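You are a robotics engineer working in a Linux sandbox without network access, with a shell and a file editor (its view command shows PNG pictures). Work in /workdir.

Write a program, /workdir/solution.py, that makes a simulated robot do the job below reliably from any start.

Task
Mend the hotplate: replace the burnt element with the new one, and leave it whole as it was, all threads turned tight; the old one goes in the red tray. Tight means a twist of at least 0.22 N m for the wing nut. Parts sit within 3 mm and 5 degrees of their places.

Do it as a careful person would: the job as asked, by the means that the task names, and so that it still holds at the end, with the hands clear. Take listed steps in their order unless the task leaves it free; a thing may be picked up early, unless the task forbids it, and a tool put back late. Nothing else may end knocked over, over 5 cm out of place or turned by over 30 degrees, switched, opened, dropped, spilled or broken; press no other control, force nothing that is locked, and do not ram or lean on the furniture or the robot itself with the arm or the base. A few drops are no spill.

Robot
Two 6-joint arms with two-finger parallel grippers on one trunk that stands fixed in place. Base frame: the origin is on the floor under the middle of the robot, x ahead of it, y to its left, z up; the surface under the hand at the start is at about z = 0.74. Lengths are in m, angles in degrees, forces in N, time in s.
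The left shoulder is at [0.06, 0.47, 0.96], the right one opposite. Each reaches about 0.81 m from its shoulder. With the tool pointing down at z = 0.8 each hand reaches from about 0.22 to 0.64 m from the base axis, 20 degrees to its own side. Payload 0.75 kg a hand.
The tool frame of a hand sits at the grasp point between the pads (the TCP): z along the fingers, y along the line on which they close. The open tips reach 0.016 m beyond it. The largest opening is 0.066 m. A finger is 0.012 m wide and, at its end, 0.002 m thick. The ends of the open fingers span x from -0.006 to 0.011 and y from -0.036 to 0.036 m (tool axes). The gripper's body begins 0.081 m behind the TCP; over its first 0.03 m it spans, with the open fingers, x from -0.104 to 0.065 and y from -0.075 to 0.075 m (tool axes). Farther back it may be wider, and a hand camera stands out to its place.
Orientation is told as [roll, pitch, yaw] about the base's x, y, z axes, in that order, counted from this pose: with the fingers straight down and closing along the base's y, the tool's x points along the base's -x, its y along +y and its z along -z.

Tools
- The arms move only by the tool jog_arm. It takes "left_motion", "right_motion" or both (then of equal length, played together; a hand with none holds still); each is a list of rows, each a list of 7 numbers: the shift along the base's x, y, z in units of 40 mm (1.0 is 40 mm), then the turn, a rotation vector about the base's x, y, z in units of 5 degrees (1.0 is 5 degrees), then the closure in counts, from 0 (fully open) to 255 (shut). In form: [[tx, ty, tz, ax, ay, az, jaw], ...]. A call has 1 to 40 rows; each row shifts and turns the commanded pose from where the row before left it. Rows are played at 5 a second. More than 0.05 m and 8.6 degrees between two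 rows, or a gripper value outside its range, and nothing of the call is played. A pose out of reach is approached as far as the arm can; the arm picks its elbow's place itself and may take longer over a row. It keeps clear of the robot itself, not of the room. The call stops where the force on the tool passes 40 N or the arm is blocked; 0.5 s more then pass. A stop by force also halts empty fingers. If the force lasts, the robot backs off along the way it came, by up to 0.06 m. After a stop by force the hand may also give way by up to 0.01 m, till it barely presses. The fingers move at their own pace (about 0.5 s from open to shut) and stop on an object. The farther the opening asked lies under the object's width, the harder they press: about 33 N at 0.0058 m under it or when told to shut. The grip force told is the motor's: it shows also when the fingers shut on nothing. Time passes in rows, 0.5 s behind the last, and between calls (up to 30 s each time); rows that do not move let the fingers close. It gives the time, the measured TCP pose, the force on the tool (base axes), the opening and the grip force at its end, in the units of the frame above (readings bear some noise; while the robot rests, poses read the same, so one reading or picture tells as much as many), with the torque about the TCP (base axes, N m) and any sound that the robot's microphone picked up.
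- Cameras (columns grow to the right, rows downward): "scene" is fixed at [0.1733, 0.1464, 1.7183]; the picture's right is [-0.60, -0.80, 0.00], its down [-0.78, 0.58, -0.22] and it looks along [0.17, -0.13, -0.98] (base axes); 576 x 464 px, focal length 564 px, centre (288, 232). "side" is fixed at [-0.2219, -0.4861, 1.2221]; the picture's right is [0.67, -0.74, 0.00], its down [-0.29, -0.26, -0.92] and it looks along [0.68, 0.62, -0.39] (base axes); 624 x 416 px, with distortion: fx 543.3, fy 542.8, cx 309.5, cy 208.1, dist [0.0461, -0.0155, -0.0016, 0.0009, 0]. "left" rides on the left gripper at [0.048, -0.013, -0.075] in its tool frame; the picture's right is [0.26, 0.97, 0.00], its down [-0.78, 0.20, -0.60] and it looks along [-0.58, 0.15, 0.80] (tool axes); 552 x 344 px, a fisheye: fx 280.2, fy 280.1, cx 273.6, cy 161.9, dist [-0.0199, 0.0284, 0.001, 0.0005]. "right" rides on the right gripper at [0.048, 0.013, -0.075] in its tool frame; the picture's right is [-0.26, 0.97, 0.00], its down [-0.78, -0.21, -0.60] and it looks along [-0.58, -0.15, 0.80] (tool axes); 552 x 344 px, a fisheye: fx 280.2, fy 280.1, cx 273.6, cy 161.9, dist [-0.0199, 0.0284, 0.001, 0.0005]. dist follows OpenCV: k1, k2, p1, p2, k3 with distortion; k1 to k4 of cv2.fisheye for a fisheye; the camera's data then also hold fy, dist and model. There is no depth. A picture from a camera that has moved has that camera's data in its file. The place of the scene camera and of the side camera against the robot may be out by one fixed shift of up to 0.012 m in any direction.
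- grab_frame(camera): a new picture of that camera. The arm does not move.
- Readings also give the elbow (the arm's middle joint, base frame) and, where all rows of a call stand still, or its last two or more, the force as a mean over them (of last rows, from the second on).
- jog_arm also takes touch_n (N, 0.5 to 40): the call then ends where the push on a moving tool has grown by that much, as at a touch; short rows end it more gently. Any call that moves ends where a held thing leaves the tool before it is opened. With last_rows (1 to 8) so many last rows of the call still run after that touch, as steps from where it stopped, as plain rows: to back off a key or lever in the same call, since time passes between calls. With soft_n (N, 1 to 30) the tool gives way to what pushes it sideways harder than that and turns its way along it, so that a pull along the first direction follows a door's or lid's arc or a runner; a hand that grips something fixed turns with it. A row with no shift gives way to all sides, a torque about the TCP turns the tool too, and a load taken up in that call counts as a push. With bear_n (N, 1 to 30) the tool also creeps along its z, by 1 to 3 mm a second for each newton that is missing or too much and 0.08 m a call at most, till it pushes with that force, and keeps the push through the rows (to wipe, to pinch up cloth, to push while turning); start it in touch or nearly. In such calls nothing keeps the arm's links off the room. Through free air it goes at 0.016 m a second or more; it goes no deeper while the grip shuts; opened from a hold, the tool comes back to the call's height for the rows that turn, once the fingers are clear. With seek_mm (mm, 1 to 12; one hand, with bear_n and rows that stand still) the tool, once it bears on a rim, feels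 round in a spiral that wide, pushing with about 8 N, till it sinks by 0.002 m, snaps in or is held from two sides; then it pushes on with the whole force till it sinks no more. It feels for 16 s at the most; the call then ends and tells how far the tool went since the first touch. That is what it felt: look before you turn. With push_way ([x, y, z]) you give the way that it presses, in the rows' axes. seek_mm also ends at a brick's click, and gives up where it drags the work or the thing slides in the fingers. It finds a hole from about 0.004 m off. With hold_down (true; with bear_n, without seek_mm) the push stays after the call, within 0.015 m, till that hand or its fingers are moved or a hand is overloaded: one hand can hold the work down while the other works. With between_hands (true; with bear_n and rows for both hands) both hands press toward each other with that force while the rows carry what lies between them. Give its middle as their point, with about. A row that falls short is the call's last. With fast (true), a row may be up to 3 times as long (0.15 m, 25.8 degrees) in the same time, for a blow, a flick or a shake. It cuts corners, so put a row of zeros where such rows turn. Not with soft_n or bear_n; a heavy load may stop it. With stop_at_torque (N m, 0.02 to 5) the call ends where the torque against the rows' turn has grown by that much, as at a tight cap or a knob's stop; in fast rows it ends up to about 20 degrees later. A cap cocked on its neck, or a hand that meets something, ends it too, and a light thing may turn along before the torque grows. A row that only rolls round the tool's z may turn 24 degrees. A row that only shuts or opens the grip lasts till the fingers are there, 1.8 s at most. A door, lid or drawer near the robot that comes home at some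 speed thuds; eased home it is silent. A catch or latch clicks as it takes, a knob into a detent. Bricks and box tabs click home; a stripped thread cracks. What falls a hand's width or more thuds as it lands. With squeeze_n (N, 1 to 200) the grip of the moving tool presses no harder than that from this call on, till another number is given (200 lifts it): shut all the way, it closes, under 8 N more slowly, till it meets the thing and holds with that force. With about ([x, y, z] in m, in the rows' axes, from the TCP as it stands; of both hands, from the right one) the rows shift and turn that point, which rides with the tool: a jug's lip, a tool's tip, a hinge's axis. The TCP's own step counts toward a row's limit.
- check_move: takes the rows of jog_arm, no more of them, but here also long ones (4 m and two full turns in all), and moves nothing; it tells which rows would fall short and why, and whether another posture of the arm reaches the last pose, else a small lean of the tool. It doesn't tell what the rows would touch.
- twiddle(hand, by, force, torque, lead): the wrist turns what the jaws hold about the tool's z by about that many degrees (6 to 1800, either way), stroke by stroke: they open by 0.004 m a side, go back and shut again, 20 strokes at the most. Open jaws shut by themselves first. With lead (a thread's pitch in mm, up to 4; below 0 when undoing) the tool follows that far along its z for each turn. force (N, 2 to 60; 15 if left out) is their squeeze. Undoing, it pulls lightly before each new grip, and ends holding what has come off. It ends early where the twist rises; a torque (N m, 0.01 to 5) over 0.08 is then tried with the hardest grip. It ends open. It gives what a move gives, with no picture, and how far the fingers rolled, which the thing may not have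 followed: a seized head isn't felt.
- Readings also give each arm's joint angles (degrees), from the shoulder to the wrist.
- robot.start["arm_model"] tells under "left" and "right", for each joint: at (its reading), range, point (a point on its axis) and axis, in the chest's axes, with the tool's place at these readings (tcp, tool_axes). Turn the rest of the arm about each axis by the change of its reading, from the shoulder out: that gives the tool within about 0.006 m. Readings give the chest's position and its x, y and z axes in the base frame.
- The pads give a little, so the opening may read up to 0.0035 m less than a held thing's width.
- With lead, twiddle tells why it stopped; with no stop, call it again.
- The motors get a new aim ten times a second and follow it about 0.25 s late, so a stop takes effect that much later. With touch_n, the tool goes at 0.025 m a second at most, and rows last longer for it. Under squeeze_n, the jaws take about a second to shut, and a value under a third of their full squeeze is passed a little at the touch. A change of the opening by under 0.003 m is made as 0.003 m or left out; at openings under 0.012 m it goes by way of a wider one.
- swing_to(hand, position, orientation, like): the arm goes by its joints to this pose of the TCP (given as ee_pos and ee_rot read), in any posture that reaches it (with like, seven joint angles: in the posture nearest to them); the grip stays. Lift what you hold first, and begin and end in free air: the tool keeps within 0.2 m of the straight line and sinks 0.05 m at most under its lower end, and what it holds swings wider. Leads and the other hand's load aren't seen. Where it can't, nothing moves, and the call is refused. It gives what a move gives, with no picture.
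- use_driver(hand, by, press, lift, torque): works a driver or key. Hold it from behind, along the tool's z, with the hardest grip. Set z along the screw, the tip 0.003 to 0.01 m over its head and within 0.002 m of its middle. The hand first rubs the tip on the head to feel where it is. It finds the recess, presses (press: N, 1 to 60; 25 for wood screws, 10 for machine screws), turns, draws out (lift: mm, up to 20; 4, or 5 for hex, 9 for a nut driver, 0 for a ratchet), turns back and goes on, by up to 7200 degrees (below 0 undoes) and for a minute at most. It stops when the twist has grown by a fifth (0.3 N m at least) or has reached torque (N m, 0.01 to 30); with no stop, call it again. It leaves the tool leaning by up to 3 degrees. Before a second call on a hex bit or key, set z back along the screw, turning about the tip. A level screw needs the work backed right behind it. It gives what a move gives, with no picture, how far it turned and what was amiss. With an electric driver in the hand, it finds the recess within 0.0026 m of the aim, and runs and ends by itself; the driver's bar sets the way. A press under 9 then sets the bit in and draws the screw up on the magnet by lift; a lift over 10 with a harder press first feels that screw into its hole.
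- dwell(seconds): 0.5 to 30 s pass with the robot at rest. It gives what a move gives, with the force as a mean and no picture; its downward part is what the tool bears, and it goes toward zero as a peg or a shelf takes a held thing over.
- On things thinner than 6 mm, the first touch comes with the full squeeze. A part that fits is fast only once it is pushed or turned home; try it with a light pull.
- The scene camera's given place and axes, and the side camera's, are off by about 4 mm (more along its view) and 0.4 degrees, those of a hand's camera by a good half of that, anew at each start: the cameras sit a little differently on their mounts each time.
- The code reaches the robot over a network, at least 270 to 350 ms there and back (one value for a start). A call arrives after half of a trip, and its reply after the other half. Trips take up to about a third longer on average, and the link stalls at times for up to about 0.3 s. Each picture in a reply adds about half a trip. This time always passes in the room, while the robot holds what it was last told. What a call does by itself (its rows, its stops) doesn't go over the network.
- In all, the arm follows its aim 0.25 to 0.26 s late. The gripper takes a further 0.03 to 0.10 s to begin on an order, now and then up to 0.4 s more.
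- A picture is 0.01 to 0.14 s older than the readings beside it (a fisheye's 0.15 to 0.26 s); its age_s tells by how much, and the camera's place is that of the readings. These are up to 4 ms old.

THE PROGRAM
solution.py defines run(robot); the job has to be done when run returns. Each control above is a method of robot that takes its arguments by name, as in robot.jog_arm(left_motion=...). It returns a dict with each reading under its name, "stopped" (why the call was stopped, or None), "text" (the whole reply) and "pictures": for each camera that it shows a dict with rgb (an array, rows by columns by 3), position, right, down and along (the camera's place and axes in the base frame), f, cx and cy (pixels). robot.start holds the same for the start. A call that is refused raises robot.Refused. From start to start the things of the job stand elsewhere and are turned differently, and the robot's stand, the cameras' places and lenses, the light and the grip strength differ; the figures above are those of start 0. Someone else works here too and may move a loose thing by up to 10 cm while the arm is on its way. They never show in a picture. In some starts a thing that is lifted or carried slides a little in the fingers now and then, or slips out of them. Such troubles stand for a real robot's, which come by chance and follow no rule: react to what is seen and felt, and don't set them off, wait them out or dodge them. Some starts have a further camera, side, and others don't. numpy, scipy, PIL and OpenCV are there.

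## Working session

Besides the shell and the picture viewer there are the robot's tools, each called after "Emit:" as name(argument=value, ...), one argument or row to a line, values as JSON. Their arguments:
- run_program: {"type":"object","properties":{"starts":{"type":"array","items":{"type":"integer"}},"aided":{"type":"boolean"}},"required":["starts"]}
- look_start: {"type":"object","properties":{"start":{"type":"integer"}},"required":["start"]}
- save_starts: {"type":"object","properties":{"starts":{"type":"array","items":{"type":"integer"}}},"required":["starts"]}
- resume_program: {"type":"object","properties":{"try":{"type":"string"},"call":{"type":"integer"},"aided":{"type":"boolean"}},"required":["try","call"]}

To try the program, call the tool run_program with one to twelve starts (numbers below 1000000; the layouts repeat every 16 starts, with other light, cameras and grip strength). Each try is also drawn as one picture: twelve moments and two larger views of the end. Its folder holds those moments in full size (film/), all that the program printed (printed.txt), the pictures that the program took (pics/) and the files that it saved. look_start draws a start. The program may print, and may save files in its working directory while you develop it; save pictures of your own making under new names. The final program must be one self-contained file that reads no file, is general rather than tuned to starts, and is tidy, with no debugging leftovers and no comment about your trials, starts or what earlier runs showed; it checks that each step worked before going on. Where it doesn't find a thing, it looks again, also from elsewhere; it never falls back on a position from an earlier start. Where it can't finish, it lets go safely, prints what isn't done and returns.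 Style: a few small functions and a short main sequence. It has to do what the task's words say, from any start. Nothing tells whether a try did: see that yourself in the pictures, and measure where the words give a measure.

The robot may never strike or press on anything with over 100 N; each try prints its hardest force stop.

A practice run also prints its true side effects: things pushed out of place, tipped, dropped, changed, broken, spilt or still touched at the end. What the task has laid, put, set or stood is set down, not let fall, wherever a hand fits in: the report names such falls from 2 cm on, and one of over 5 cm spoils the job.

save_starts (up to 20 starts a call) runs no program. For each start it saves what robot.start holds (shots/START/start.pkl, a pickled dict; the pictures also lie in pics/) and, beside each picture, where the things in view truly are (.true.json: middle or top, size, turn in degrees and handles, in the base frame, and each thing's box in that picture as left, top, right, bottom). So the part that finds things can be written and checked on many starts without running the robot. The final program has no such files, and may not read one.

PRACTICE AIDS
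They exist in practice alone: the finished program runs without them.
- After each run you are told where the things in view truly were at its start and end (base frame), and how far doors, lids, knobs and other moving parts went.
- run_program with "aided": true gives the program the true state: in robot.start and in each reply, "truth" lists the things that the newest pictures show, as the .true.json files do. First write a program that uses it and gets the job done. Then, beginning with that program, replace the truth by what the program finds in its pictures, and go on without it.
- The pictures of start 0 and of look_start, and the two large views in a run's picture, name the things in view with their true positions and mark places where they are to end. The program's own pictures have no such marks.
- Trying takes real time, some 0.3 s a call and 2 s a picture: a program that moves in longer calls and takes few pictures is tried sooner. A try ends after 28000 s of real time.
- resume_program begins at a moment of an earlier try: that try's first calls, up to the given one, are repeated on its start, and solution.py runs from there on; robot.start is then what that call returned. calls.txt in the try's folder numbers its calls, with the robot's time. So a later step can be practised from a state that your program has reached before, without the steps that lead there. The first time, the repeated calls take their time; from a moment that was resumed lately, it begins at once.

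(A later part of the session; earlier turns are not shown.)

View /workdir/tmp/tr511.png

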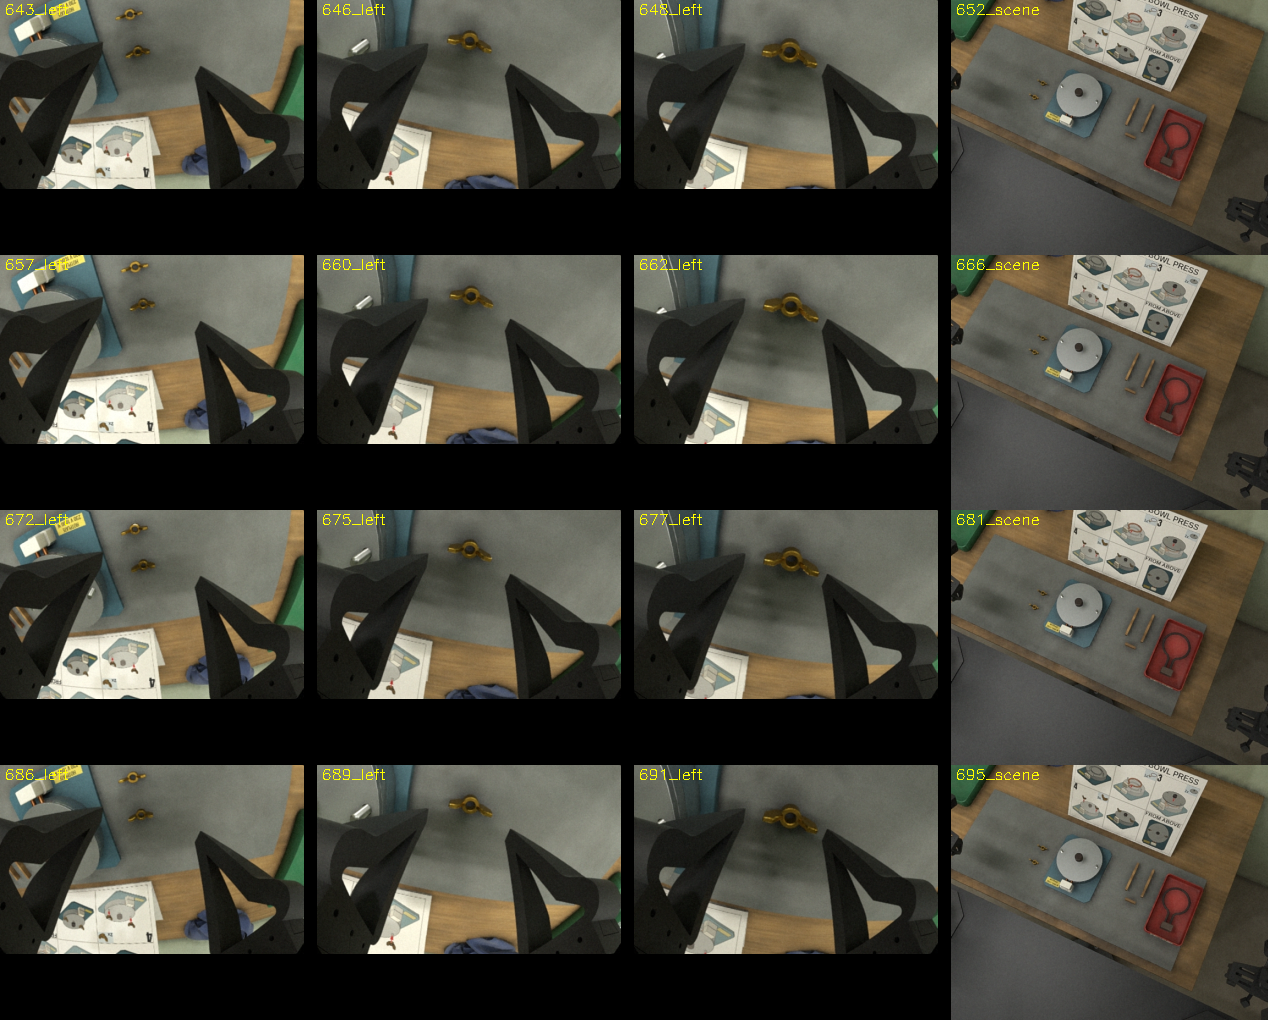

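```bash
cd /workdir && cp solution.py dev/final_v3.py; echo ------; cat dev/build.py; echo ------; cat dev/log.py; echo ------; cat dev/trace.py; echo ------; cat dev/v.sh; ls src dev
```

```text
------
import sys,glob
# build.py [extra files...]: src + extras -> solution.py
s=''.join(open(f).read() for f in sorted(glob.glob('/workdir/src/*.py')) if not any(f.endswith(a[1:]) for a in sys.argv[1:] if a[0]=='-'))
for f in sys.argv[1:]:
    if f[0]!='-': s+='\n'+open(f).read()
open('/workdir/solution.py','w').write(s)
compile(s,'solution.py','exec')
------


# ---- development only: keeps every call and reply, and checkpoints
import pickle as _pickle, os as _os
import builtins as _bi
def print(*a):
    with open('trace.txt', 'a') as f: _bi.print(*a, file=f)
    if str(a[0]).startswith(('Trouble', 'LEFT', 'Not done')): _bi.print(*a)
class Logged:
    def __init__(s, robot):
        s._r = robot; s.start = robot.start; s.Refused = robot.Refused; s.log = []; s.base = 0
    def __getattr__(s, name):
        f = getattr(s._r, name)
        def call(**kw):
            r = f(**kw)
            s.log.append((name, kw, {k: v for k, v in r.items() if k != 'pictures'})); s.last = r
            return r
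        return call
    def save(s, extra=None):
        _pickle.dump((s.log, {k: v for k, v in s.start.items() if k != 'pictures'}, extra), open('log.pkl', 'wb'))
np.set_printoptions(precision=2, suppress=True, linewidth=250)
def f1(a): return ' '.join(f'{x:.1f}' for x in np.ravel(a))
def f2(a): return ' '.join(f'{x:.2f}' for x in np.ravel(a))
def pp(T): 
    z=T[:3,2]*np.sign(T[2,2]); return f"({f1(T[:3,3]*1000)} | lean {f1(np.degrees(z[:2]))} yaw {yaw_of(T if T[2,2]>0 else T@DOWN):.1f})"
def show(h, tag='', frame=np.eye(4)):
    r = h.reply
    print(f"[{r.get('t')} #{h.robot.base+len(h.robot.log)}] {tag} {pp(inv(frame)@h.place)} F {f1(h['contact_force'])} M {f2(h['moment'])} w {h['grip_width']*1000:.1f} q6 {h['joint angles'][6]}", r['stopped'] or '')
def extra(r):
    keep = [l for l in r['text'].split('\n') if not l.startswith(('left_', 'right_', 'chest', 't:', 'right joints'))]
    print('   TEXT', keep)
def truth(r, *names):
    print('   TRUTH', [(t['name'], t.get('centre'), t['yaw'], t.get('tilt')) for t in r.get('truth', []) if t['name'] in names])
class _P(_pickle.Pickler):
    def persistent_id(s, o):
        if isinstance(o, Logged): return 'robot'
        if isinstance(o, Shape) or o is ELEMENT_GRIPS or o is NUT_GRIPS or o is COVER_GRIPS or isinstance(o, type) and globals().get(o.__name__) is o:
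            return next(k for k, v in globals().items() if v is o)
class _U(_pickle.Unpickler):
    def persistent_load(s, k): return s.robot if k == 'robot' else globals()[k]
def checkpoint(robot, tag, state):
    n = robot.base + len(robot.log)
    _P(open(f'ck_{tag}.pkl', 'wb')).dump((n, state)); print(f'== checkpoint {tag} at call {n}')
def restore(robot, path):
    u = _U(open(path, 'rb')); u.robot = robot
    robot.base, state = u.load(); return state
------


# ---- development only: trace
import time as _time
_T0=_time.time()
def _wrap(owner, name, after, before=None):
    f = owner[name] if isinstance(owner, dict) else getattr(owner, name)
    def g(*a, **k):
        st = before(*a) if before else None
        r = f(*a, **k); after(st, r, *a, **(k if name in ("play", "go") else {})); return r
    g.__name__ = name
    if isinstance(owner, dict): owner[name] = g
    else: setattr(owner, name, g)
_B = [None]; _FITS = []
def _H():
    b = _B[0]; return b.base.place if b and b.base.place is not None else np.eye(4)
def _tr(name):
    r = getattr(_B[0].robot, 'last', {}); key = {'cover': 'plate cover', 'tray': 'red tray', 'board': 'repair board'}.get(name, 'wing nut' if 'nut' in name else name)
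    return ' TRUE ' + str([(t.get('centre'), t['yaw'], t.get('tilt')) for t in r.get('truth', []) if t['name'] == key]) if 'truth' in r else ''
def _bf(fits, good=0.7, best=None, _f=best_fit):
    n = [0]
    def count():
        for x in fits: n[0] += 1; yield x
    r = _f(count(), good, best); _FITS.append(f'{r.share:.2f}/{r.count}/n{n[0]}' if r else 'none'); return r
best_fit = _bf
def _d(a, b): return f1(gap(a, b) * ([1000] * 3 + [1] * 3)) if b is not None else '-'
def _n(): r = _B[0].robot; return r.base + len(r.log)
_wrap(Hand, 'locate', lambda st, r, h, v, marks, *a: print(f'     #{_n()} loc {h.side} {marks[0].name} {_FITS[-1]} d {_d(h.place, st)}'), lambda h, *a: h.place)
_wrap(Hand, 'calibrate', lambda st, r, h, v: print('     calibrated', h.side, h.calibrated, _d(h.mount, h.told_mount)))
_wrap(Bench, 'find', lambda st, r, b, t, *a: print(f'     #{_n()} find {t.name} {r} {_FITS[-1]} d {_d(t.place, st) if r else ""} at {pp(inv(_H()) @ t.place) if r and t is not b.base else pp(t.place) if r else ""} on {getattr(t.on, "name", None)}{_tr(t.name)}'), lambda b, t, *a: t.place)
_wrap(Bench, 'find_in_hand', lambda st, r, b, h, v: print(f'     #{_n()} held {h.load.name} slide {h.slide():.1f} {_FITS[-1]} off {_d(inv(PAD @ inv(PAD)) @ PAD @ h.load.local @ h.hold.tool @ inv(PAD), at())} at {pp(inv(_H()) @ h.load.place)}{_tr(h.load.name)}'))
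_wrap(Hand, 'settle', lambda st, r, h, goal, *a: show(h, f'settled {len(h.robot.log) - st} miss {_d(goal, h.place)}', _H()), lambda h, *a: len(h.robot.log))
_wrap(Hand, 'force', lambda st, r, h, *a: show(h, f'forced {len(h.robot.log) - st} left {r * 1000:.1f}', _H()), lambda h, *a: len(h.robot.log))
_wrap(Hand, 'go', lambda st, r, h, *a, **k: show(h, f'{h.side} go miss {_d(a[-1], h.place)}', _H()))
_wrap(Hand, 'grip', lambda st, r, h, w: show(h, 'gripped', _H()) if not w else None)
_wrap(Hand, 'play', lambda st, r, h, *a, **k: (show(h, 'stroke' if k.get('stop_at_torque') else 'STOP', _H()), extra(h.reply) if r else 0) if r or k.get('stop_at_torque') else None)
_wrap(globals(), 'tighten', lambda st, r, h: show(h, f'tightened {r} in {len(h.robot.log) - st}', _H()), lambda h: len(h.robot.log))
_wrap(globals(), 'plan', lambda st, r, b, t, *a: print(f'  plan {t.name} {r.hand.side} w{r.grip.width * 1000:.0f} cost {r.cost:.1f} from {pp(inv(_H()) @ t.handle @ r.grip.tool)} to {pp(inv(_H()) @ r.place @ inv(t.place) @ t.handle @ r.grip.tool)} last {r.last} {_time.process_time() - st:.1f}s') if r else print('  no plan'), lambda *a: _time.process_time())
def _att(bench, step, thing, *a, _f=attempt):
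    if not a: checkpoint(bench.robot, f'{len(_STEPS)}', (bench, len(_STEPS))); _STEPS.append(0)
    print(f'== {step.__name__} {thing.name}  real {_time.time() - _T0:.0f}s cpu {_time.process_time():.0f}s'); return _f(bench, step, thing, *a)
attempt = _att; _STEPS = []
RESUME = None; UPTO = None
def run(robot, _run=run):
    robot = Logged(robot)
    global Bench, job
    B, J = Bench, job
    first = 0
    if RESUME and robot.start['t'] > 0:
        _B[0], first = restore(robot, RESUME); _STEPS.extend([0] * first)
        b = _B[0]
        if not hasattr(b, 'dice'): b.dice = np.random.default_rng(0)
        for t in (b.base, b.tray, b.board, b.leaflet, *b.parts):
            n = Thing(t.name, t.shape); t.stances, t.lying = n.stances, n.lying
    else: _B[0] = B(robot)
    job = lambda b: J(b)[first:UPTO]
    try:
        b = _B[0]; steps = job(b)
        while steps and attempt(b, *steps[0]): steps.pop(0)
        finish(b); print('LEFT UNDONE', [(s.__name__, t.name) for s, t in steps], f'real {_time.time() - _T0:.0f}s cpu {_time.process_time():.0f}s')
    finally: robot.save()
------
#!/bin/bash
# v.sh RUNDIR [from-regex] : compact log
sed -n "/${2:-.}/,\$p" $1/trace.txt | sed 's/ M [-0-9. ]* w / w /; s/| lean/|/g; s/ yaw / y/g; s/ q6 .*[0-9] *$//' | { [ -n "$T" ] && cat || sed 's/ TRUE.*//'; } | cut -c1-${W:-175}
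dev:
around.py
build.py
calib.py
crop.py
final_v3.py
findtest.py
grid.py
hub2.py
hubs.py
joints.py
lib.py
log.py
mock.py
mock2.py
models.py
mont.py
moved.py
moved2.py
plans.py
plans2.py
replay.py
seat.py
sounds.py
sub.py
summ.py
surv.py
t_giveup.py
t_legs.py
t_ring.py
t_tb.py
tight.py
trace.py
unscrews.py
v.sh
x1.py
x2.py
x3.py
x4.py
x5.py
x6.py
x7.py
x8.py
x9.py
xh.py
y1.py
y2.py
y3.py
y4.py
y5.py
y6.py

src:
a_geom.py
b_shape.py
c_view.py
c_wsearch.py
d_parts.py
e_hand.py
f_bench.py
g_move.py
h_job.py
```

```bash
cd /workdir && sed -n 880,972p solution.py; echo ...; sed -n 1018,1060p solution.py; echo ...; sed -n 1106,1222p solution.py
```

```text
        return view

    def calibrate(self, view):
        """Finds how the camera sits on its mount from the fingers in its picture."""
        found = Fit(view, self.fingers([FINGER]), self.fingers([KNUCKLE]), self.told_mount,
                    [2 * MM, 2 * MM, 3 * MM, 0.2, 0.2, 0.2], (20, 12, 6, 3, 2, 2))
        if found.share > 0.85:
            self.mount, self.calibrated = found.motion @ self.mount, True

    def locate(self, view, landmarks, others, shifts=((0, 0),)):
        """Corrects the readings by things whose places are known; shifts say how far off these may seem to be."""
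        camera, pivot = self.camera, pose(self.place[:3, 3])
        root = np.linalg.cholesky(self.doubt + np.diag([0.1] * 3 + [0.2] * 3 + [0.3 * MM] * 3) ** 2)
        spread = -self.error_slope(self.reading) @ root
        lever = landmarks[0].place[:3, 3] - pivot[:3, 3]
        seeming = (spread[:3] + np.radians(np.cross(spread[3:].T, lever)).T)[:2]
        found = best_fit(Fit(view, seen_by(camera, landmarks), self.fingers() + seen_by(camera, others),
                             camera @ pivot, spread, reaches, np.linalg.pinv(seeming) @ shift)
                         for shift in shifts for reaches in (NARROW, WIDE))
        if found.share > 0.55 and found.count > 60:
            self.offsets = self.offsets + root @ found.amount
            self.doubt = root @ inv(np.eye(9) * 0.9 + found.sureness * 0.1) @ root.T
            self.take_reading(self.reading)
            self.arm.shift, self.located = self.offsets[6:], True
        return found


# ---------------------------------------------------------------- what is where

IN_HAND = [3 * MM, 0.6 * MM, 3 * MM, 2, 7, 3]  # how far off things may be: along and about their own axes
ON_SEAT = [0.8 * MM, 0.8 * MM, 2 * MM, 1, 1, 10]
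STANDING = [8 * MM, 8 * MM, 4 * MM, 0.3, 0.3, 6]
LYING = [8 * MM, 8 * MM, 4 * MM, 5, 5, 8]
SLIDES = [pose((x * MM, 0, z * MM), (0, turn, 0)) for x, z, turn in
          ((0, 0, 0), (0, 0, 12), (0, 0, -12), (0, 6, 0), (5, 0, 0), (-5, 0, 0), (0, 13, 0), (0, 0, 25), (0, 0, -25))]
WITHIN_REACH = (0.08, -0.6), (0.72, 0.75)
ASTRAY = sorted(((x * 15 * MM, y * 15 * MM) for x in range(-2, 3) for y in range(-2, 3)), key=np.linalg.norm)


class Bench:
    """The things and the hands, and the ways of seeing where the things are."""

    def __init__(self, robot):
        self.robot, self.hands = robot, (Hand(robot, 'left'), Hand(robot, 'right'))
        self.cameras = [name for name in ('scene', 'side') if name in robot.start['pictures']]
        self.base, self.tray, self.board = Thing('hotplate', BASE), Thing('tray', TRAY, 180), Thing('board', BOARD)
        self.cover = Thing('cover', COVER, 180, COVER_GRIPS, 24 * MM)
        self.burnt = Thing('burnt element', BURNT, 360, ELEMENT_GRIPS, 12.5 * MM, 30)
        self.new = Thing('new element', NEW, 360, ELEMENT_GRIPS, 12.5 * MM, 25)
        self.nuts = [Thing(f'{side} wing nut', NUT, 180, NUT_GRIPS, 11.5 * MM) for side in ('left', 'right')]
        self.parts = [self.burnt, self.new, self.cover, *self.nuts]
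        for part, seat in zip(self.parts, [at()] * 3 + [at(0, y, COVER_TOP) for y in STUD_Y]):
            part.seat = seat
            if part is not self.new:
                part.on, part.local = self.base, seat
        self.dice = np.random.default_rng(0)
        self.leaflet = Thing('leaflet', LEAFLET_ROOM)
        self.leaflet.on, self.leaflet.local = self.board, at()

    def things(self, *but):
        """The things whose places are known."""
        return [thing for thing in (self.board, self.base, self.tray, *self.parts)
                if thing not in but and thing.place is not None]

    def relief(self, margin, *but):
        return Relief([self.leaflet] * (self.board.place is not None) + self.things(*but), margin)

    def holder(self, thing):
        return thing.on if thing.on in self.hands else None

    def lies_free(self, thing):
        """Whether a thing lies on the bare board, clear of all else."""
        relief = self.relief(0, thing)
        return thing.on is None and relief.read(relief.room, carry(thing.place, thing.shape.filled)).min() > 3 * MM

    def in_tray(self, thing):
        points = carry(inv(self.tray.place) @ thing.place, thing.shape.sketch)
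        return thing.on is None and (np.abs(points) < (0.108, 0.066, 0.06)).all()

    def expected(self, thing):
        """Poses to try for a thing where it should be, each with how far off it may be."""
        if thing is self.board:
            return [(place, STANDING) for place in (self.base.place, self.tray.place @ inv(TRAY_ON_BOARD))]
        if thing.on is self.base and thing in self.nuts:
            return [(thing.place @ at(yaw=turn), ON_SEAT) for turn in (0, 30, -30, 60, -60, 90)]
        if thing.on is self.base:
            return [(self.base.place @ thing.seat, ON_SEAT), (thing.place, ON_SEAT)]
        if thing.place is None or not thing.grips:
            return [(thing.place, STANDING)] * (thing.place is not None)
        ground, places = Relief(self.things(thing)), (thing.place, thing.lifted_from)
        fallen = [ground.rested(thing.shape, place) for place in places if place is not None]
        return [(place, LYING) for place in (fallen[0], thing.place, *fallen[1:])]

...
    def record(self, thing, place, doubt=0.0):
        """Notes a thing's place, whose height is in some doubt; a part that is on its seat rides with the hotplate."""
        thing.lifted_from = None
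        if not thing.grips:
            return thing.set(at(*place[:2, 3], BOARD_TOP, yaw_of(place)), None)
        off = inv(self.base.place @ thing.seat) @ place
        over_seat, height = np.linalg.norm(off[:2, 3]) < 4 * MM and tilt_of(off) < 30, off[2, 3]
        if thing in self.nuts and over_seat and -6 * MM < height < 15 * MM:
            if thing.on is self.base:  # the turns made tell a nut's height better than one picture does
                turned = wrap(yaw_of(off) - yaw_of(thing.local), 180)
                counted = thing.local[2, 3] - COVER_TOP + PITCH * turned / 360
                height = np.clip(counted, height - doubt, height + doubt)
            thing.on, thing.local = self.base, thing.seat @ at(z=height, yaw=yaw_of(off))
        else:
            seated = over_seat and height < thing.depth and abs(yaw_of(off)) < 6
            thing.set(place, self.base if seated and thing not in self.nuts else None)

    def find_in_hand(self, hand, view):
        """Sees how the load lies in the fingers."""
        load, pads = hand.load, hand.place @ inv(PAD)
        others = hand.fingers() + seen_by(hand.camera, self.things(load))
        found = best_fit(Fit(view, seen_by(hand.camera @ pads @ slide @ inv(pads), [load]), others,
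                             hand.camera @ pads @ slide, IN_HAND, reaches)
                         for slide in SLIDES for reaches in (NARROW, WIDE))
        if found.merit > 0.42:
            load.set(inv(hand.camera) @ found.motion @ found.pivot @ inv(pads) @ load.place, hand)

    def landmark(self, point):
        return min(self.base, self.tray, key=lambda thing: np.linalg.norm(thing.place[:3, 3] - point))

    def orient(self, hand, view):
        """Sees in a hand's picture where that hand is; returns the landmark if that is not where it should be."""
        mark = self.landmark(hand.place[:3, 3])
        marks = [mark] + [self.cover] * (self.cover.on is mark)
        if not hand.calibrated and not hand.load:
            hand.calibrate(view)
        if not hand.located:
            hand.locate(view, marks, self.things(*marks), ASTRAY)
        if hand.located and np.linalg.norm(gap(mark.place, hand.place)[:2]) < 0.24:
            found = hand.locate(view, marks, self.things(*marks))
            return mark if found.count > 150 and found.share < 0.4 else None
        return None

...
                    missing.remove(thing)
            needed = [thing for thing in needed if thing in missing]
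            if not needed:
                return
        raise Trouble('no camera sees the ' + ' or the '.join(thing.name for thing in needed))

    def vantage(self):
        """The tool frame, seen from a point that its camera is to see well; no two are quite the same."""
        return at(50 * MM, 0, -140 * MM) @ at(*self.dice.uniform(-12 * MM, 12 * MM, 2))

    def travel(self, hand, goal):
        """Takes a hand, with its load, up, over everything on the way, and down to goal."""
        if goal is not hand.home:
            self.park(*(other for other in self.hands if other is not hand))
        points = gripper_points(float(hand['grip_width']))
        if hand.load:
            points = np.vstack([points, carry(hand.load.local, hand.load.shape.sketch)])
        path = hand.arm.path(hand.place, goal)
        height = np.max(path[:, 2, 3] + self.relief(12 * MM, hand.load).dip(carry_each(path, points)))
        height += (26 if hand.load else 16) * MM
        rise = hand.arm.at_height(hand.place, height)
        if not hand.in_step and rise[2, 3] > hand.place[2, 3]:
            hand.go(rise, pace=0.015)
        hand.get_in_step()
        if height > goal[2, 3]:
            hand.go(rise, hand.arm.at_height(goal, height))
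            hand.go(goal, pace=0.012)
        else:
            hand.go(rise, goal)

    def park(self, *hands):
        for hand in hands:
            if not near(hand.place, hand.home, 0.05, 20):
                self.travel(hand, hand.home)

    def inspect(self, hand, thing):
        """Has a hand see a thing from above; first the hand finds out where it is itself, if it hasn't yet."""
        if not hand.load:
            hand.grip(FULL_WIDTH)
        middle = carry(thing.place, thing.shape.sketch).mean(axis=0)
        if not hand.located:
            mark = raised(self.landmark(middle).place, 0.06)[:3, 3]
            self.travel(hand, hand.arm.facing(mark, at(30 * MM) @ self.vantage()))
            self.look(hand)
        self.travel(hand, hand.arm.facing(middle, self.vantage()))
        self.look(hand, thing)


# ---------------------------------------------------------------- moving things

SPARE = 18 * MM  # how much wider than a thing the fingers open
FEELS = [(0, 0, 0), (0, 0, 0), (1.5, 1.5, 0), (-1.5, -1.5, 0), (1.5, -1.5, 0), (-1.5, 1.5, 0), (0, 0, 2), (0, 0, -2)]
Leg = namedtuple('Leg', 'hand grip place last cost')


def free_spots(bench, thing, stance, period):
    """The poses in which a thing would lie on the bare board in a stance, and how unhandy each of them is."""
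    relief = bench.relief(0, thing)
    spots = np.array([bench.board.place @ at(x, y, -BOARD_TOP, yaw) @ stance
                      for x in np.arange(-0.19, 0.12, 0.02) for y in np.arange(-0.41, 0.42, 0.02)
                      for yaw in range(0, period, 15)])
    room = relief.read(relief.room, carry_each(spots, thing.shape.filled)).min(axis=1)
    way = np.linalg.norm(carry_each(spots, thing.shape.middle[None])[:, 0] - thing.place[:3, 3], axis=1)
    return spots[room > 10 * MM], ((np.maximum(35 * MM - room, 0) / (15 * MM)) ** 2 + 4 * way)[room > 10 * MM]


def strains(options, places, relief, seated):
    """How awkward each hand and grip is with the thing at each place; infinite if out of reach or blocked."""
    table = []
    for hand, grip in options:
        tools = places @ grip.tool
        strain = hand.arm.strain(tools) + grip.bother * (4 if seated else 0.5)
        within = np.isfinite(strain)
        dip = relief.dip(carry_each(tools[within], gripper_points(grip.width + SPARE)))
        strain[within] += np.where(dip < 4 * MM, (np.maximum(dip + 2 * MM, 0) / (1.5 * MM)) ** 2, np.inf)
        table.append(strain)
    return np.array(table)


def best_leg(bench, thing, places, dislike, seating, stance):
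    """The first leg of the best way for a thing to one of the places: straight there, or lying in a stance between."""
    relief, holder = bench.relief(3 * MM, thing), bench.holder(thing)
    handle = inv(thing.place) @ thing.handle
    options = [(hand, grip) for hand in bench.hands for grip in (SIDE_GRIPS if thing.toppled else thing.grips)]
    sunk = max(0, BOARD_TOP - carry(thing.place, thing.shape.points)[:, 2].min())
    start = strains(options, raised(thing.handle, sunk)[None], relief, thing.on is bench.base)
    for row, (hand, grip) in zip(start, options):
        if holder or np.isfinite(row[0]) and not hand.arm.manages(thing.handle @ grip.tool):
            row[0] = np.inf
    if holder:
        loose = (max(holder.slide() - 6, 0) / 3) ** 2
        options.append((holder, Grip(inv(thing.local), holder.hold.width, holder.hold.bother + loose)))
        start = np.append(start, [[0]], axis=0)
    end = strains(options, places @ handle, relief, seating) + dislike
    costs, last = start + end, True
    if stance is not None and costs.min(initial=np.inf) > 6:
        spots, unhandy = free_spots(bench, thing, stance, 360 if thing.toppled else thing.period)
        between = strains(options, spots @ handle, relief, False) + unhandy / 2
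        relayed = start + between + (between + end.min(axis=1, keepdims=True, initial=np.inf)).min(axis=0) + 2
        if relayed.min(initial=np.inf) < costs.min(initial=np.inf):
            costs, last, places = relayed, False, spots
    for option, place in zip(*np.unravel_index(np.argsort(costs, axis=None)[:500], costs.shape)):
        hand, grip = options[option]
        if np.isfinite(costs[option, place]) and hand.arm.manages(places[place] @ handle @ grip.tool):
            return Leg(hand, grip, places[place], last, costs[option, place])
    return None


def righting_leg(bench, nut):
    """A leg that stands a toppled nut up, or nearly so: let go on the rim of its foot, it drops upright."""
    spots, unhandy = (values[::7] for values in free_spots(bench, nut, nut.lying, 360))
    leans = np.array([0, 12, -12, 21, -21, 30, -30])
    places = np.vstack([spots @ pose((0, 0, 8 * MM * np.sin(np.radians(abs(lean)))), (0, lean, 0)) for lean in leans])
    stance = raised(inv(nut.handle) @ nut.place, BOARD_TOP) if nut.toppled else None
    leg = best_leg(bench, nut, places, ((leans[:, None] / 9) ** 2 + unhandy).ravel(), False, stance)
    return leg and leg._replace(last=False)
```

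```bash
cd /workdir
python3 dev/build.py dev/log.py dev/trace.py && md5sum solution.py
```

```text
54384639b1454bb26a567f0932b8e0e0  solution.py
```

Emit:
run_program(
  starts=[511,425],
  aided=true,
)

```text
start 511: the program ran to its end; ended at 1636 s after 859 calls; force stops 0; side effects: none; picture: runs/036_start511/film.png
truly, at the start (base frame, m): new element middle [0.342, -0.097, 0.772], turned -94.0 degrees; plate cover middle [0.44, 0.13, 0.808], turned -90.0 degrees; wing nut middle [0.44, 0.198, 0.806], turned -90.0 degrees; wing nut middle [0.44, 0.062, 0.806], turned -90.0 degrees; burnt element middle [0.409, 0.13, 0.788], turned -90.0 degrees; hot tray top [0.42, -0.237, 0.756], turned -90.0 degrees; hotplate middle [0.42, 0.13, 0.783], turned -90.0 degrees; repair board middle [0.4, 0.13, 0.754], turned -90.0 degrees; red tray middle [0.42, -0.237, 0.767], turned -90.0 degrees; hotplate leaflet middle [0.697, 0.055, 0.873], turned -89.0 degrees
truly, at the end (base frame, m): new element middle [0.408, 0.132, 0.788], turned -90.0 degrees; plate cover middle [0.439, 0.132, 0.808], turned -90.0 degrees; wing nut middle [0.439, 0.2, 0.806], turned 87.0 degrees; wing nut middle [0.438, 0.064, 0.806], turned -124.0 degrees; burnt element middle [0.419, -0.237, 0.768], turned -90.0 degrees; hot tray top [0.42, -0.236, 0.756], turned -90.0 degrees; red tray middle [0.42, -0.236, 0.767], turned -90.0 degrees; hotplate middle [0.418, 0.132, 0.783], turned -90.0 degrees; repair board middle [0.4, 0.131, 0.754], turned -90.0 degrees
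Trouble: the cover slipped out of the fingers.
LEFT UNDONE [] real 2196s cpu 46s

start 425: the program ran to its end; ended at 1645 s after 878 calls; force stops 0; side effects: none; picture: runs/036_start425/film.png
truly, at the start (base frame, m): new element middle [0.439, -0.14, 0.774], turned -90.0 degrees; plate cover middle [0.44, 0.08, 0.808], turned -90.0 degrees; wing nut middle [0.44, 0.148, 0.806], turned -90.0 degrees; wing nut middle [0.44, 0.012, 0.806], turned -90.0 degrees; burnt element middle [0.409, 0.08, 0.788], turned -90.0 degrees; hot tray top [0.42, -0.287, 0.756], turned -90.0 degrees; hotplate middle [0.42, 0.08, 0.783], turned -90.0 degrees; repair board middle [0.4, 0.08, 0.754], turned -90.0 degrees; red tray middle [0.42, -0.287, 0.767], turned -90.0 degrees; hotplate leaflet middle [0.72, 0.038, 0.873], turned -81.0 degrees
truly, at the end (base frame, m): new element middle [0.41, 0.079, 0.788], turned -90.0 degrees; plate cover middle [0.44, 0.08, 0.808], turned -90.0 degrees; wing nut middle [0.441, 0.011, 0.806], turned 11.0 degrees; wing nut middle [0.44, 0.147, 0.806], turned -67.0 degrees; burnt element middle [0.421, -0.286, 0.768], turned -90.0 degrees; hot tray top [0.421, -0.287, 0.756], turned -90.0 degrees; red tray middle [0.421, -0.287, 0.767], turned -90.0 degrees; hotplate middle [0.421, 0.079, 0.783], turned -90.0 degrees; repair board middle [0.401, 0.079, 0.754], turned -90.0 degrees
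Trouble: the right wing nut does not turn.
Trouble: the left camera does not see the left wing nut.
Trouble: the right wing nut is not tight on the cover.
LEFT UNDONE [] real 2118s cpu 51s
```

```bash
cd /workdir && grep -n "^==\|Trouble" runs/036_start425/trace.txt | grep -v checkpoint; echo; grep -n "Trouble" -B9 -A3 runs/036_start425/trace.txt | sed 's/ M \([-0-9. ]*\) w / M \1 w /; s/| lean/|/g; s/ yaw / y/g' | cut -c1-290
```

```text
2:== take_off left wing nut  real 0s cpu 1s
114:== take_off right wing nut  real 364s cpu 12s
175:Trouble: the right wing nut does not turn.
246:== take_off cover  real 758s cpu 19s
273:== take_out burnt element  real 837s cpu 21s
338:== put_in new element  real 966s cpu 27s
400:== discard burnt element  real 1125s cpu 32s
402:== put_in cover  real 1125s cpu 32s
431:== screw_on left wing nut  real 1197s cpu 34s
440:Trouble: the left camera does not see the left wing nut.
559:== screw_on right wing nut  real 1616s cpu 43s
609:Trouble: the right wing nut is not tight on the cover.
693:== check_on burnt element  real 2111s cpu 51s

166-[429.0 #222] settled 2 miss 0.7 0.2 -1.2 0.2 -0.1 -0.4 (-2.4 -68.3 69.3 | -1.8 2.5 y-161.6) F -6.4 8.5 -3.2 M -0.12 -0.12 -0.01 w 52.0 q6 -111.0 
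167-[431.0 #223] gripped (-2.8 -67.8 69.4 | -1.5 2.3 y-161.6) F -1.4 1.7 0.1 M 0.07 -0.01 -0.02 w 15.0 q6 -111.0 
168-[434.2 #224] stroke (0.2 -66.3 70.8 | -1.5 1.9 y39.5) F -4.1 7.3 -0.7 M 0.17 0.17 -0.05 w 15.0 q6 89.9 
169-     #226 loc left hotplate 0.85/189/n1 d -0.1 0.1 -0.3 0.0 0.0 -0.0
170-     #226 find right wing nut True 0.89/131/n1 d 0.0 0.0 -0.0 0.0 0.0 -2.4 at (0.0 -68.0 49.1 | 0.0 0.0 y-53.1) on hotplate TRUE [([0.431, 0.251, 0.763], -89.0, 0), ([0.44, 0.012, 0.813], -143.0, 0)]
171-[441.2 #228] settled 1 miss -0.6 0.7 -0.7 0.6 0.2 -0.3 (-0.9 -69.2 69.6 | -2.1 2.9 y-142.8) F 10.6 -13.7 -3.0 M 0.07 -0.01 -0.05 w 52.0 q6 -92.1 
172-[443.4 #229] gripped (-2.2 -67.8 69.9 | -1.8 2.6 y-142.5) F 2.7 -4.1 0.1 M 0.04 0.08 -0.08 w 15.0 q6 -91.9 
173-[446.0 #230] stroke (1.6 -67.0 77.1 | -2.1 2.8 y-3.3) F 2.0 -3.1 0.2 M -0.10 -0.06 -0.02 w 0.0 q6 47.0 stopped in row 9 (left hand): the held thing left the tool; the commanded pose is now the measured one
174-   TEXT ["left joints allow a turn about the tool's z of: [220.0, -120.0]", 'stopped in row 9 (left hand): the held thing left the tool; the commanded pose is now the measured one']
175:Trouble: the right wing nut does not turn.
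176-[452.8 #233] left go miss -3.3 5.2 -18.6 1.2 0.9 0.0 (4.6 -70.4 129.1 | -3.0 3.7 y-3.4) F 4.7 -6.0 -3.3 M 0.13 0.01 -0.04 w 51.5 q6 46.8 
177-[458.6 #235] left go miss 0.2 1.5 -0.3 0.2 0.3 0.1 (-172.0 363.2 190.3 | -0.3 0.2 y-0.6) F 9.3 -1.9 0.2 M -0.04 -0.23 0.06 w 51.5 q6 6.6 
178-     #236 find hotplate True 0.87/571/n1 d 0.0 -0.1 0.0 0.0 0.0 0.0 at (445.0 88.0 752.0 | 0.0 0.0 y0.5) on None TRUE [([0.42, 0.08, 0.783], -90.0, 0)]
--
431-== screw_on left wing nut  real 1197s cpu 34s
432-  plan left wing nut left w37 cost 0.3 from (-7.1 174.3 22.4 | 2.2 1.6 y1.5) to (0.0 68.0 72.7 | -0.0 0.0 y-0.0) last True 0.1s
433-[984.1 #535] left go miss -0.2 1.0 3.2 -0.2 -0.2 0.2 (-54.9 214.7 146.6 | 0.2 -0.2 y-30.8) F 10.1 -5.7 -0.9 M 0.10 0.24 0.01 w 66.0 q6 -2.0 
434-     #536 loc left hotplate 0.95/357/n1 d -1.6 2.0 0.2 0.2 -0.0 0.1
435-     #536 find left wing nut True 0.99/134/n1 d -0.8 -0.5 -1.1 2.9 -3.1 -0.1 at (-8.8 173.2 -0.6 | -0.9 -1.3 y1.5) on None TRUE [([0.431, 0.251, 0.763], -89.0, 0), ([0.371, 0.251, 0.763], 91.0, 0)]
436-  plan left wing nut left w37 cost 0.2 from (-9.2 172.7 21.3 | -0.9 -1.3 y1.5) to (-0.0 68.0 72.7 | -0.0 0.0 y0.0) last True 0.1s
437-[989.5 #538] left go miss -0.3 -1.5 3.7 0.1 -0.3 0.2 (-9.4 173.2 57.7 | -0.6 -1.2 y1.2) F -10.0 6.1 1.6 M -0.11 -0.19 0.03 w 55.0 q6 33.5 
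438-     #539 loc left hotplate 0.75/43/n1 d 0.0 0.0 0.0 -0.0 0.0 -0.0
439-     #539 find left wing nut False 0.93/27/n48 d  at  on None TRUE [([0.461, 0.205, 0.763], -85.0, 0), ([0.371, 0.251, 0.763], 91.0, 0)]
440:Trouble: the left camera does not see the left wing nut.
441-[996.0 #541] left go miss 2.1 -1.0 5.5 -0.6 -0.9 0.2 (-10.4 173.4 82.5 | 0.1 -1.7 y1.0) F -1.8 1.7 -6.4 M -0.09 -0.26 -0.04 w 55.0 q6 33.2 
442-[999.5 #542] left go miss 0.2 2.7 0.7 0.0 -0.3 0.2 (-172.1 362.1 189.3 | 0.3 -0.0 y-0.7) F 9.3 -1.7 0.1 M 0.04 -0.29 0.03 w 55.0 q6 6.8 
443-     #543 find hotplate True 0.85/571/n1 d 0.3 -0.6 0.0 0.0 0.0 0.1 at (445.3 87.4 752.0 | 0.0 0.0 y0.6) on None TRUE [([0.42, 0.079, 0.783], -90.0, 0)]
--
600-     #748 loc left hotplate 0.80/192/n1 d 0.2 0.2 -0.2 -0.0 0.0 0.1
601-     #748 find right wing nut True 0.85/130/n1 d 0.0 0.0 0.0 0.0 0.0 2.4 at (0.0 -68.0 50.1 | 0.0 0.0 y-48.6) on hotplate TRUE [([0.441, 0.011, 0.813], -138.0, 0), ([0.44, 0.147, 0.806], -67.0, 0)]
602-[1390.9 #753] settled 4 miss 0.3 -0.3 -0.8 0.2 0.2 0.7 (0.5 -66.3 70.7 | -2.0 2.5 y40.7) F -0.2 0.7 -4.6 M 0.19 0.06 -0.05 w 52.0 q6 91.2 
603-[1393.1 #754] gripped (0.6 -66.3 71.2 | -2.1 2.5 y40.7) F 0.8 -1.4 -3.8 M -0.07 0.08 -0.01 w 15.0 q6 91.2 
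604-[1395.5 #755] stroke (3.4 -70.4 80.2 | -2.8 3.4 y-64.9) F -1.3 1.0 0.2 M -0.07 -0.02 -0.02 w 0.0 q6 -14.3 stopped in row 6 (left hand): the held thing left the tool; the commanded pose is now the measured one
605-   TEXT ["left joints allow a turn about the tool's z of: [160.0, -190.0]", 'stopped in row 6 (left hand): the held thing left the tool; the commanded pose is now the measured one']
606-[1400.7 #757] left go miss -4.8 4.3 -17.8 1.3 1.7 -0.1 (4.6 -72.1 112.7 | -3.5 3.6 y-51.0) F -2.1 2.7 -5.8 M -0.18 -0.12 0.00 w 52.2 q6 -0.2 
607-     #758 loc left hotplate 0.81/227/n1 d -0.2 -0.0 -0.6 -0.0 0.0 -0.2
608-     #758 find right wing nut True 0.80/134/n2 d 0.0 0.0 0.1 0.0 0.0 33.4 at (0.0 -68.0 50.2 | 0.0 0.0 y58.5) on hotplate TRUE [([0.441, 0.011, 0.813], 150.0, 0), ([0.44, 0.147, 0.806], -67.0, 0)]
609:Trouble: the right wing nut is not tight on the cover.
610-[1405.5 #760] left go miss -4.1 3.3 -16.8 0.9 1.4 0.0 (4.2 -70.4 160.5 | -5.0 4.7 y-51.3) F 10.6 -11.4 -1.1 M -0.07 0.03 -0.05 w 52.2 q6 -0.1 
611-[1411.2 #762] left go miss -2.9 1.4 1.8 0.1 0.5 -0.5 (-168.5 364.4 188.2 | -0.5 0.1 y-0.1) F 8.5 -1.3 -1.0 M -0.07 -0.27 0.04 w 52.2 q6 7.3 
612-     #763 find hotplate True 0.84/571/n1 d 0.2 0.2 0.0 0.0 0.0 0.1 at (445.5 87.6 752.0 | 0.0 0.0 y0.7) on None TRUE [([0.421, 0.079, 0.783], -90.0, 0)]
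```

```bash
cd /workdir && grep -n "class Thing" -A75 src/d_parts.py; grep -n "NUT_GRIPS\|SIDE_GRIPS\|^PAD\|^Grip" -A2 src/*.py | head -50; cat runs/035_start511/pics/648_left.json; sed -n 1,40p dev/lib.py
```

```text
81:class Thing:
82-    """Something on the bench. It rides with what it is on, a hand or another thing.
83-
84-    period is the turn after which it looks the same; depth is how far it rises from its seat till it is free,
85-    and effort the most force that this or the way back may take. stances are the ways it can lie on the board.
86-    """
87-
88-    def __init__(self, name, shape, period=360, ways=(), depth=0.0, effort=8):
89-        self.name, self.shape, self.period, self.grips = name, shape, period, ways
90-        self.depth, self.effort = depth, effort
91-        self.on = self.local = self.seat = self.lifted_from = None
92-        self.stances = [raised(Relief([]).rested(shape, stance), BOARD_TOP - TABLE_TOP)
93-                        for stance in [at()] + ON_ITS_SIDE * (shape is NUT)]
94-        self.lying = self.stances[0]
95-
96-    @property
97-    def place(self):
98-        """Its pose in the base frame, or None while that is unknown."""
99-        if self.on:
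100-            return None if self.on.place is None else self.on.place @ self.local
101-        return self.local
102-
103-    @property
104-    def toppled(self):
105-        return self.on is None and tilt_of(self.place) > 50
106-
107-    @property
108-    def handle(self):
109-        """The frame of its grips: its own, or a level one on the ground under the wings of a toppled nut."""
110-        if not self.toppled:
111-            return self.place
112-        ground, axis = carry(self.place, self.shape.points)[:, 2].min(), self.place[:3, 2]
113-        return at(*carry(self.place, (0, 0, 14 * MM))[:2], ground, np.degrees(np.arctan2(axis[1], axis[0])))
114-
115-    def set(self, place, on):
116-        self.on, self.local = on, inv(on.place) @ place if on else place
117-
118-
119-class Relief:
120-    """A grid on the table: top is the height of some things, widened by a margin; room the bare board all round."""
121-    CELL, CORNER, SIZE = 2 * MM, np.array([0.0, -0.9]), (450, 900)
122-
123-    def __init__(self, things, margin=0.0):
124-        self.top = np.full(self.SIZE, TABLE_TOP, np.float32)
125-        pieces = [carry(thing.place, corners) for thing in things for corners in thing.shape.pieces]
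126-        for corners in sorted(pieces, key=lambda corners: corners[:, 2].max()):
127-            cv2.fillConvexPoly(self.top, cv2.convexHull(self.cells(corners)[:, ::-1].copy()), corners[:, 2].max())
128-        disc = cv2.getStructuringElement(cv2.MORPH_ELLIPSE, (2 * round(margin / self.CELL) + 1,) * 2)
129-        self.room = self.CELL * cv2.distanceTransform(np.uint8(np.abs(self.top - BOARD_TOP) < MM), cv2.DIST_L2, 3)
130-        self.top = cv2.dilate(self.top, disc)
131-
132-    def cells(self, points):
133-        cells = np.rint((points[..., :2] - self.CORNER) / self.CELL)
134-        return np.clip(cells, 0, np.array(self.SIZE) - 1).astype(np.int32)
135-
136-    def read(self, layer, points):
137-        cells = self.cells(points)
138-        return layer[cells[..., 0], cells[..., 1]]
139-
140-    def dip(self, points):
141-        """How deep the deepest of these points lies in the things."""
142-        return (self.read(self.top, points) - points[..., 2]).max(axis=-1)
143-
144-    def rested(self, shape, place):
145-        """Where a shape comes to rest if it is lowered from above this place."""
146-        points = carry(place, np.vstack([shape.points[::5], *shape.pieces]))
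147-        middle = carry(place, shape.middle)
148-        levers = np.column_stack([np.ones(len(points)), points[:, 1] - middle[1], middle[0] - points[:, 0]])
149-        rise, *tilt = linprog([1, 0, 0], -levers, points[:, 2] - self.read(self.top, points),
150-                              bounds=[(None, None), (-0.35, 0.35), (-0.35, 0.35)]).x
151-        return pose(middle + (0, 0, rise), np.degrees([*tilt, 0])) @ pose(-middle) @ place
152-
153-    def drawn_up(self, shape, place, eye):
154-        """The highest pose at which a shape touches the things and looks from eye as it would at place."""
155-        way = eye - carry(place, shape.middle)
156-        lifted = np.array([at(*way * height / way[2]) @ place for height in np.arange(0.05, -MM, -2.5 * MM)])
src/d_parts.py:58:Grip = namedtuple('Grip', 'tool width bother')
src/d_parts.py:59:PAD = at(z=-9 * MM)  # the tool frame, seen from the middle of the pads
src/d_parts.py-60-LEANS = (0, 4, -4, 8, -8, 13, -13, 19, -19, 26, -26, 34, -34)
src/d_parts.py-61-
--
src/d_parts.py:73:NUT_GRIPS = grips(0, 13, 37.0, {0: 0, 180: 0}) + grips(0, 11.5, 15.0, {90: 14, -90: 14})
src/d_parts.py-74-# A toppled nut is taken by its wing tips with a corner of the fingers on the ground, leaning toward its top.
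src/d_parts.py:75:SIDE_GRIPS = [Grip(pose(turn=(0, lean, 0)) @ at(yaw=yaw) @ DOWN @ at(-corner * MM, 0, -16 * MM), 36 * MM, 6)
src/d_parts.py-76-              for yaw, corner, leans in ((0, -1.5, (3, 14, 25, 31, 37)), (180, 8.4, (3, 18, 35, 42, 48)))
src/d_parts.py-77-              for lean in leans]
--
src/f_bench.py:25:        self.nuts = [Thing(f'{side} wing nut', NUT, 180, NUT_GRIPS, 11.5 * MM) for side in ('left', 'right')]
src/f_bench.py-26-        self.parts = [self.burnt, self.new, self.cover, *self.nuts]
src/f_bench.py-27-        for part, seat in zip(self.parts, [at()] * 3 + [at(0, y, COVER_TOP) for y in STUD_Y]):
--
src/g_move.py:38:    options = [(hand, grip) for hand in bench.hands for grip in (SIDE_GRIPS if thing.toppled else thing.grips)]
src/g_move.py-39-    sunk = max(0, BOARD_TOP - carry(thing.place, thing.shape.points)[:, 2].min())
src/g_move.py-40-    start = strains(options, raised(thing.handle, sunk)[None], relief, thing.on is bench.base)
{"position": [0.3905, 0.271, 0.867], "right": [-0.2626, 0.9646, -0.0267], "down": [0.7843, 0.2295, 0.5763], "along": [0.562, 0.1303, -0.8168], "f": 280.2, "cx": 273.6, "cy": 161.9, "fy": 280.1, "dist": [-0.0199, 0.0284, 0.001, 0.0005], "model": "fisheye", "age_s": 0.2}import glob, pickle, json, os, sys
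def load(pattern='[a-c]_*.py', g=None):
    g = g if g is not None else {}
    for f in sorted(glob.glob('/workdir/src/'+pattern)):
        exec(compile(open(f).read(), f, 'exec'), g)
    return g
def picture(path):
    import cv2, numpy as np
    p=json.load(open(path[:-4]+'.json')); p['rgb']=cv2.imread(path)[...,::-1].copy()
    return p
def draw(g, view, shapes, others=(), sc=2, img=None, col=(0,255,0)):
    import cv2, numpy as np
    if img is None:
        img=cv2.resize((255*np.clip(view.rgb[...,::-1]/255,0,1)**0.8).astype(np.uint8),None,fx=sc,fy=sc,interpolation=cv2.INTER_CUBIC)
    o=g['Outline'](view,shapes,others)
    if len(o.points)==0: return img
    px=view.project(o.points); miss,w=o.match(view,px,2)
    for q,m,ww,pl in zip(px,miss,w,o.plain):
        c=col if ww>0.15 and abs(m)<1 else (0,0,255)
        if pl and c==col: c=(255,255,0)
        cv2.circle(img,(int(((q[0]+.5)*sc-.5)*8),int(((q[1]+.5)*sc-.5)*8)),6,c,-1,cv2.LINE_AA,3)
    return img
def montage(ims,cols,out):
    import cv2, numpy as np
    H=max(a.shape[0] for a in ims); W=max(a.shape[1] for a in ims)
    rows=(len(ims)+cols-1)//cols
    m=np.zeros((rows*H,cols*W,3),np.uint8)
    for i,a in enumerate(ims): m[i//cols*H:i//cols*H+a.shape[0],i%cols*W:i%cols*W+a.shape[1]]=a
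    cv2.imwrite(out,m)
```

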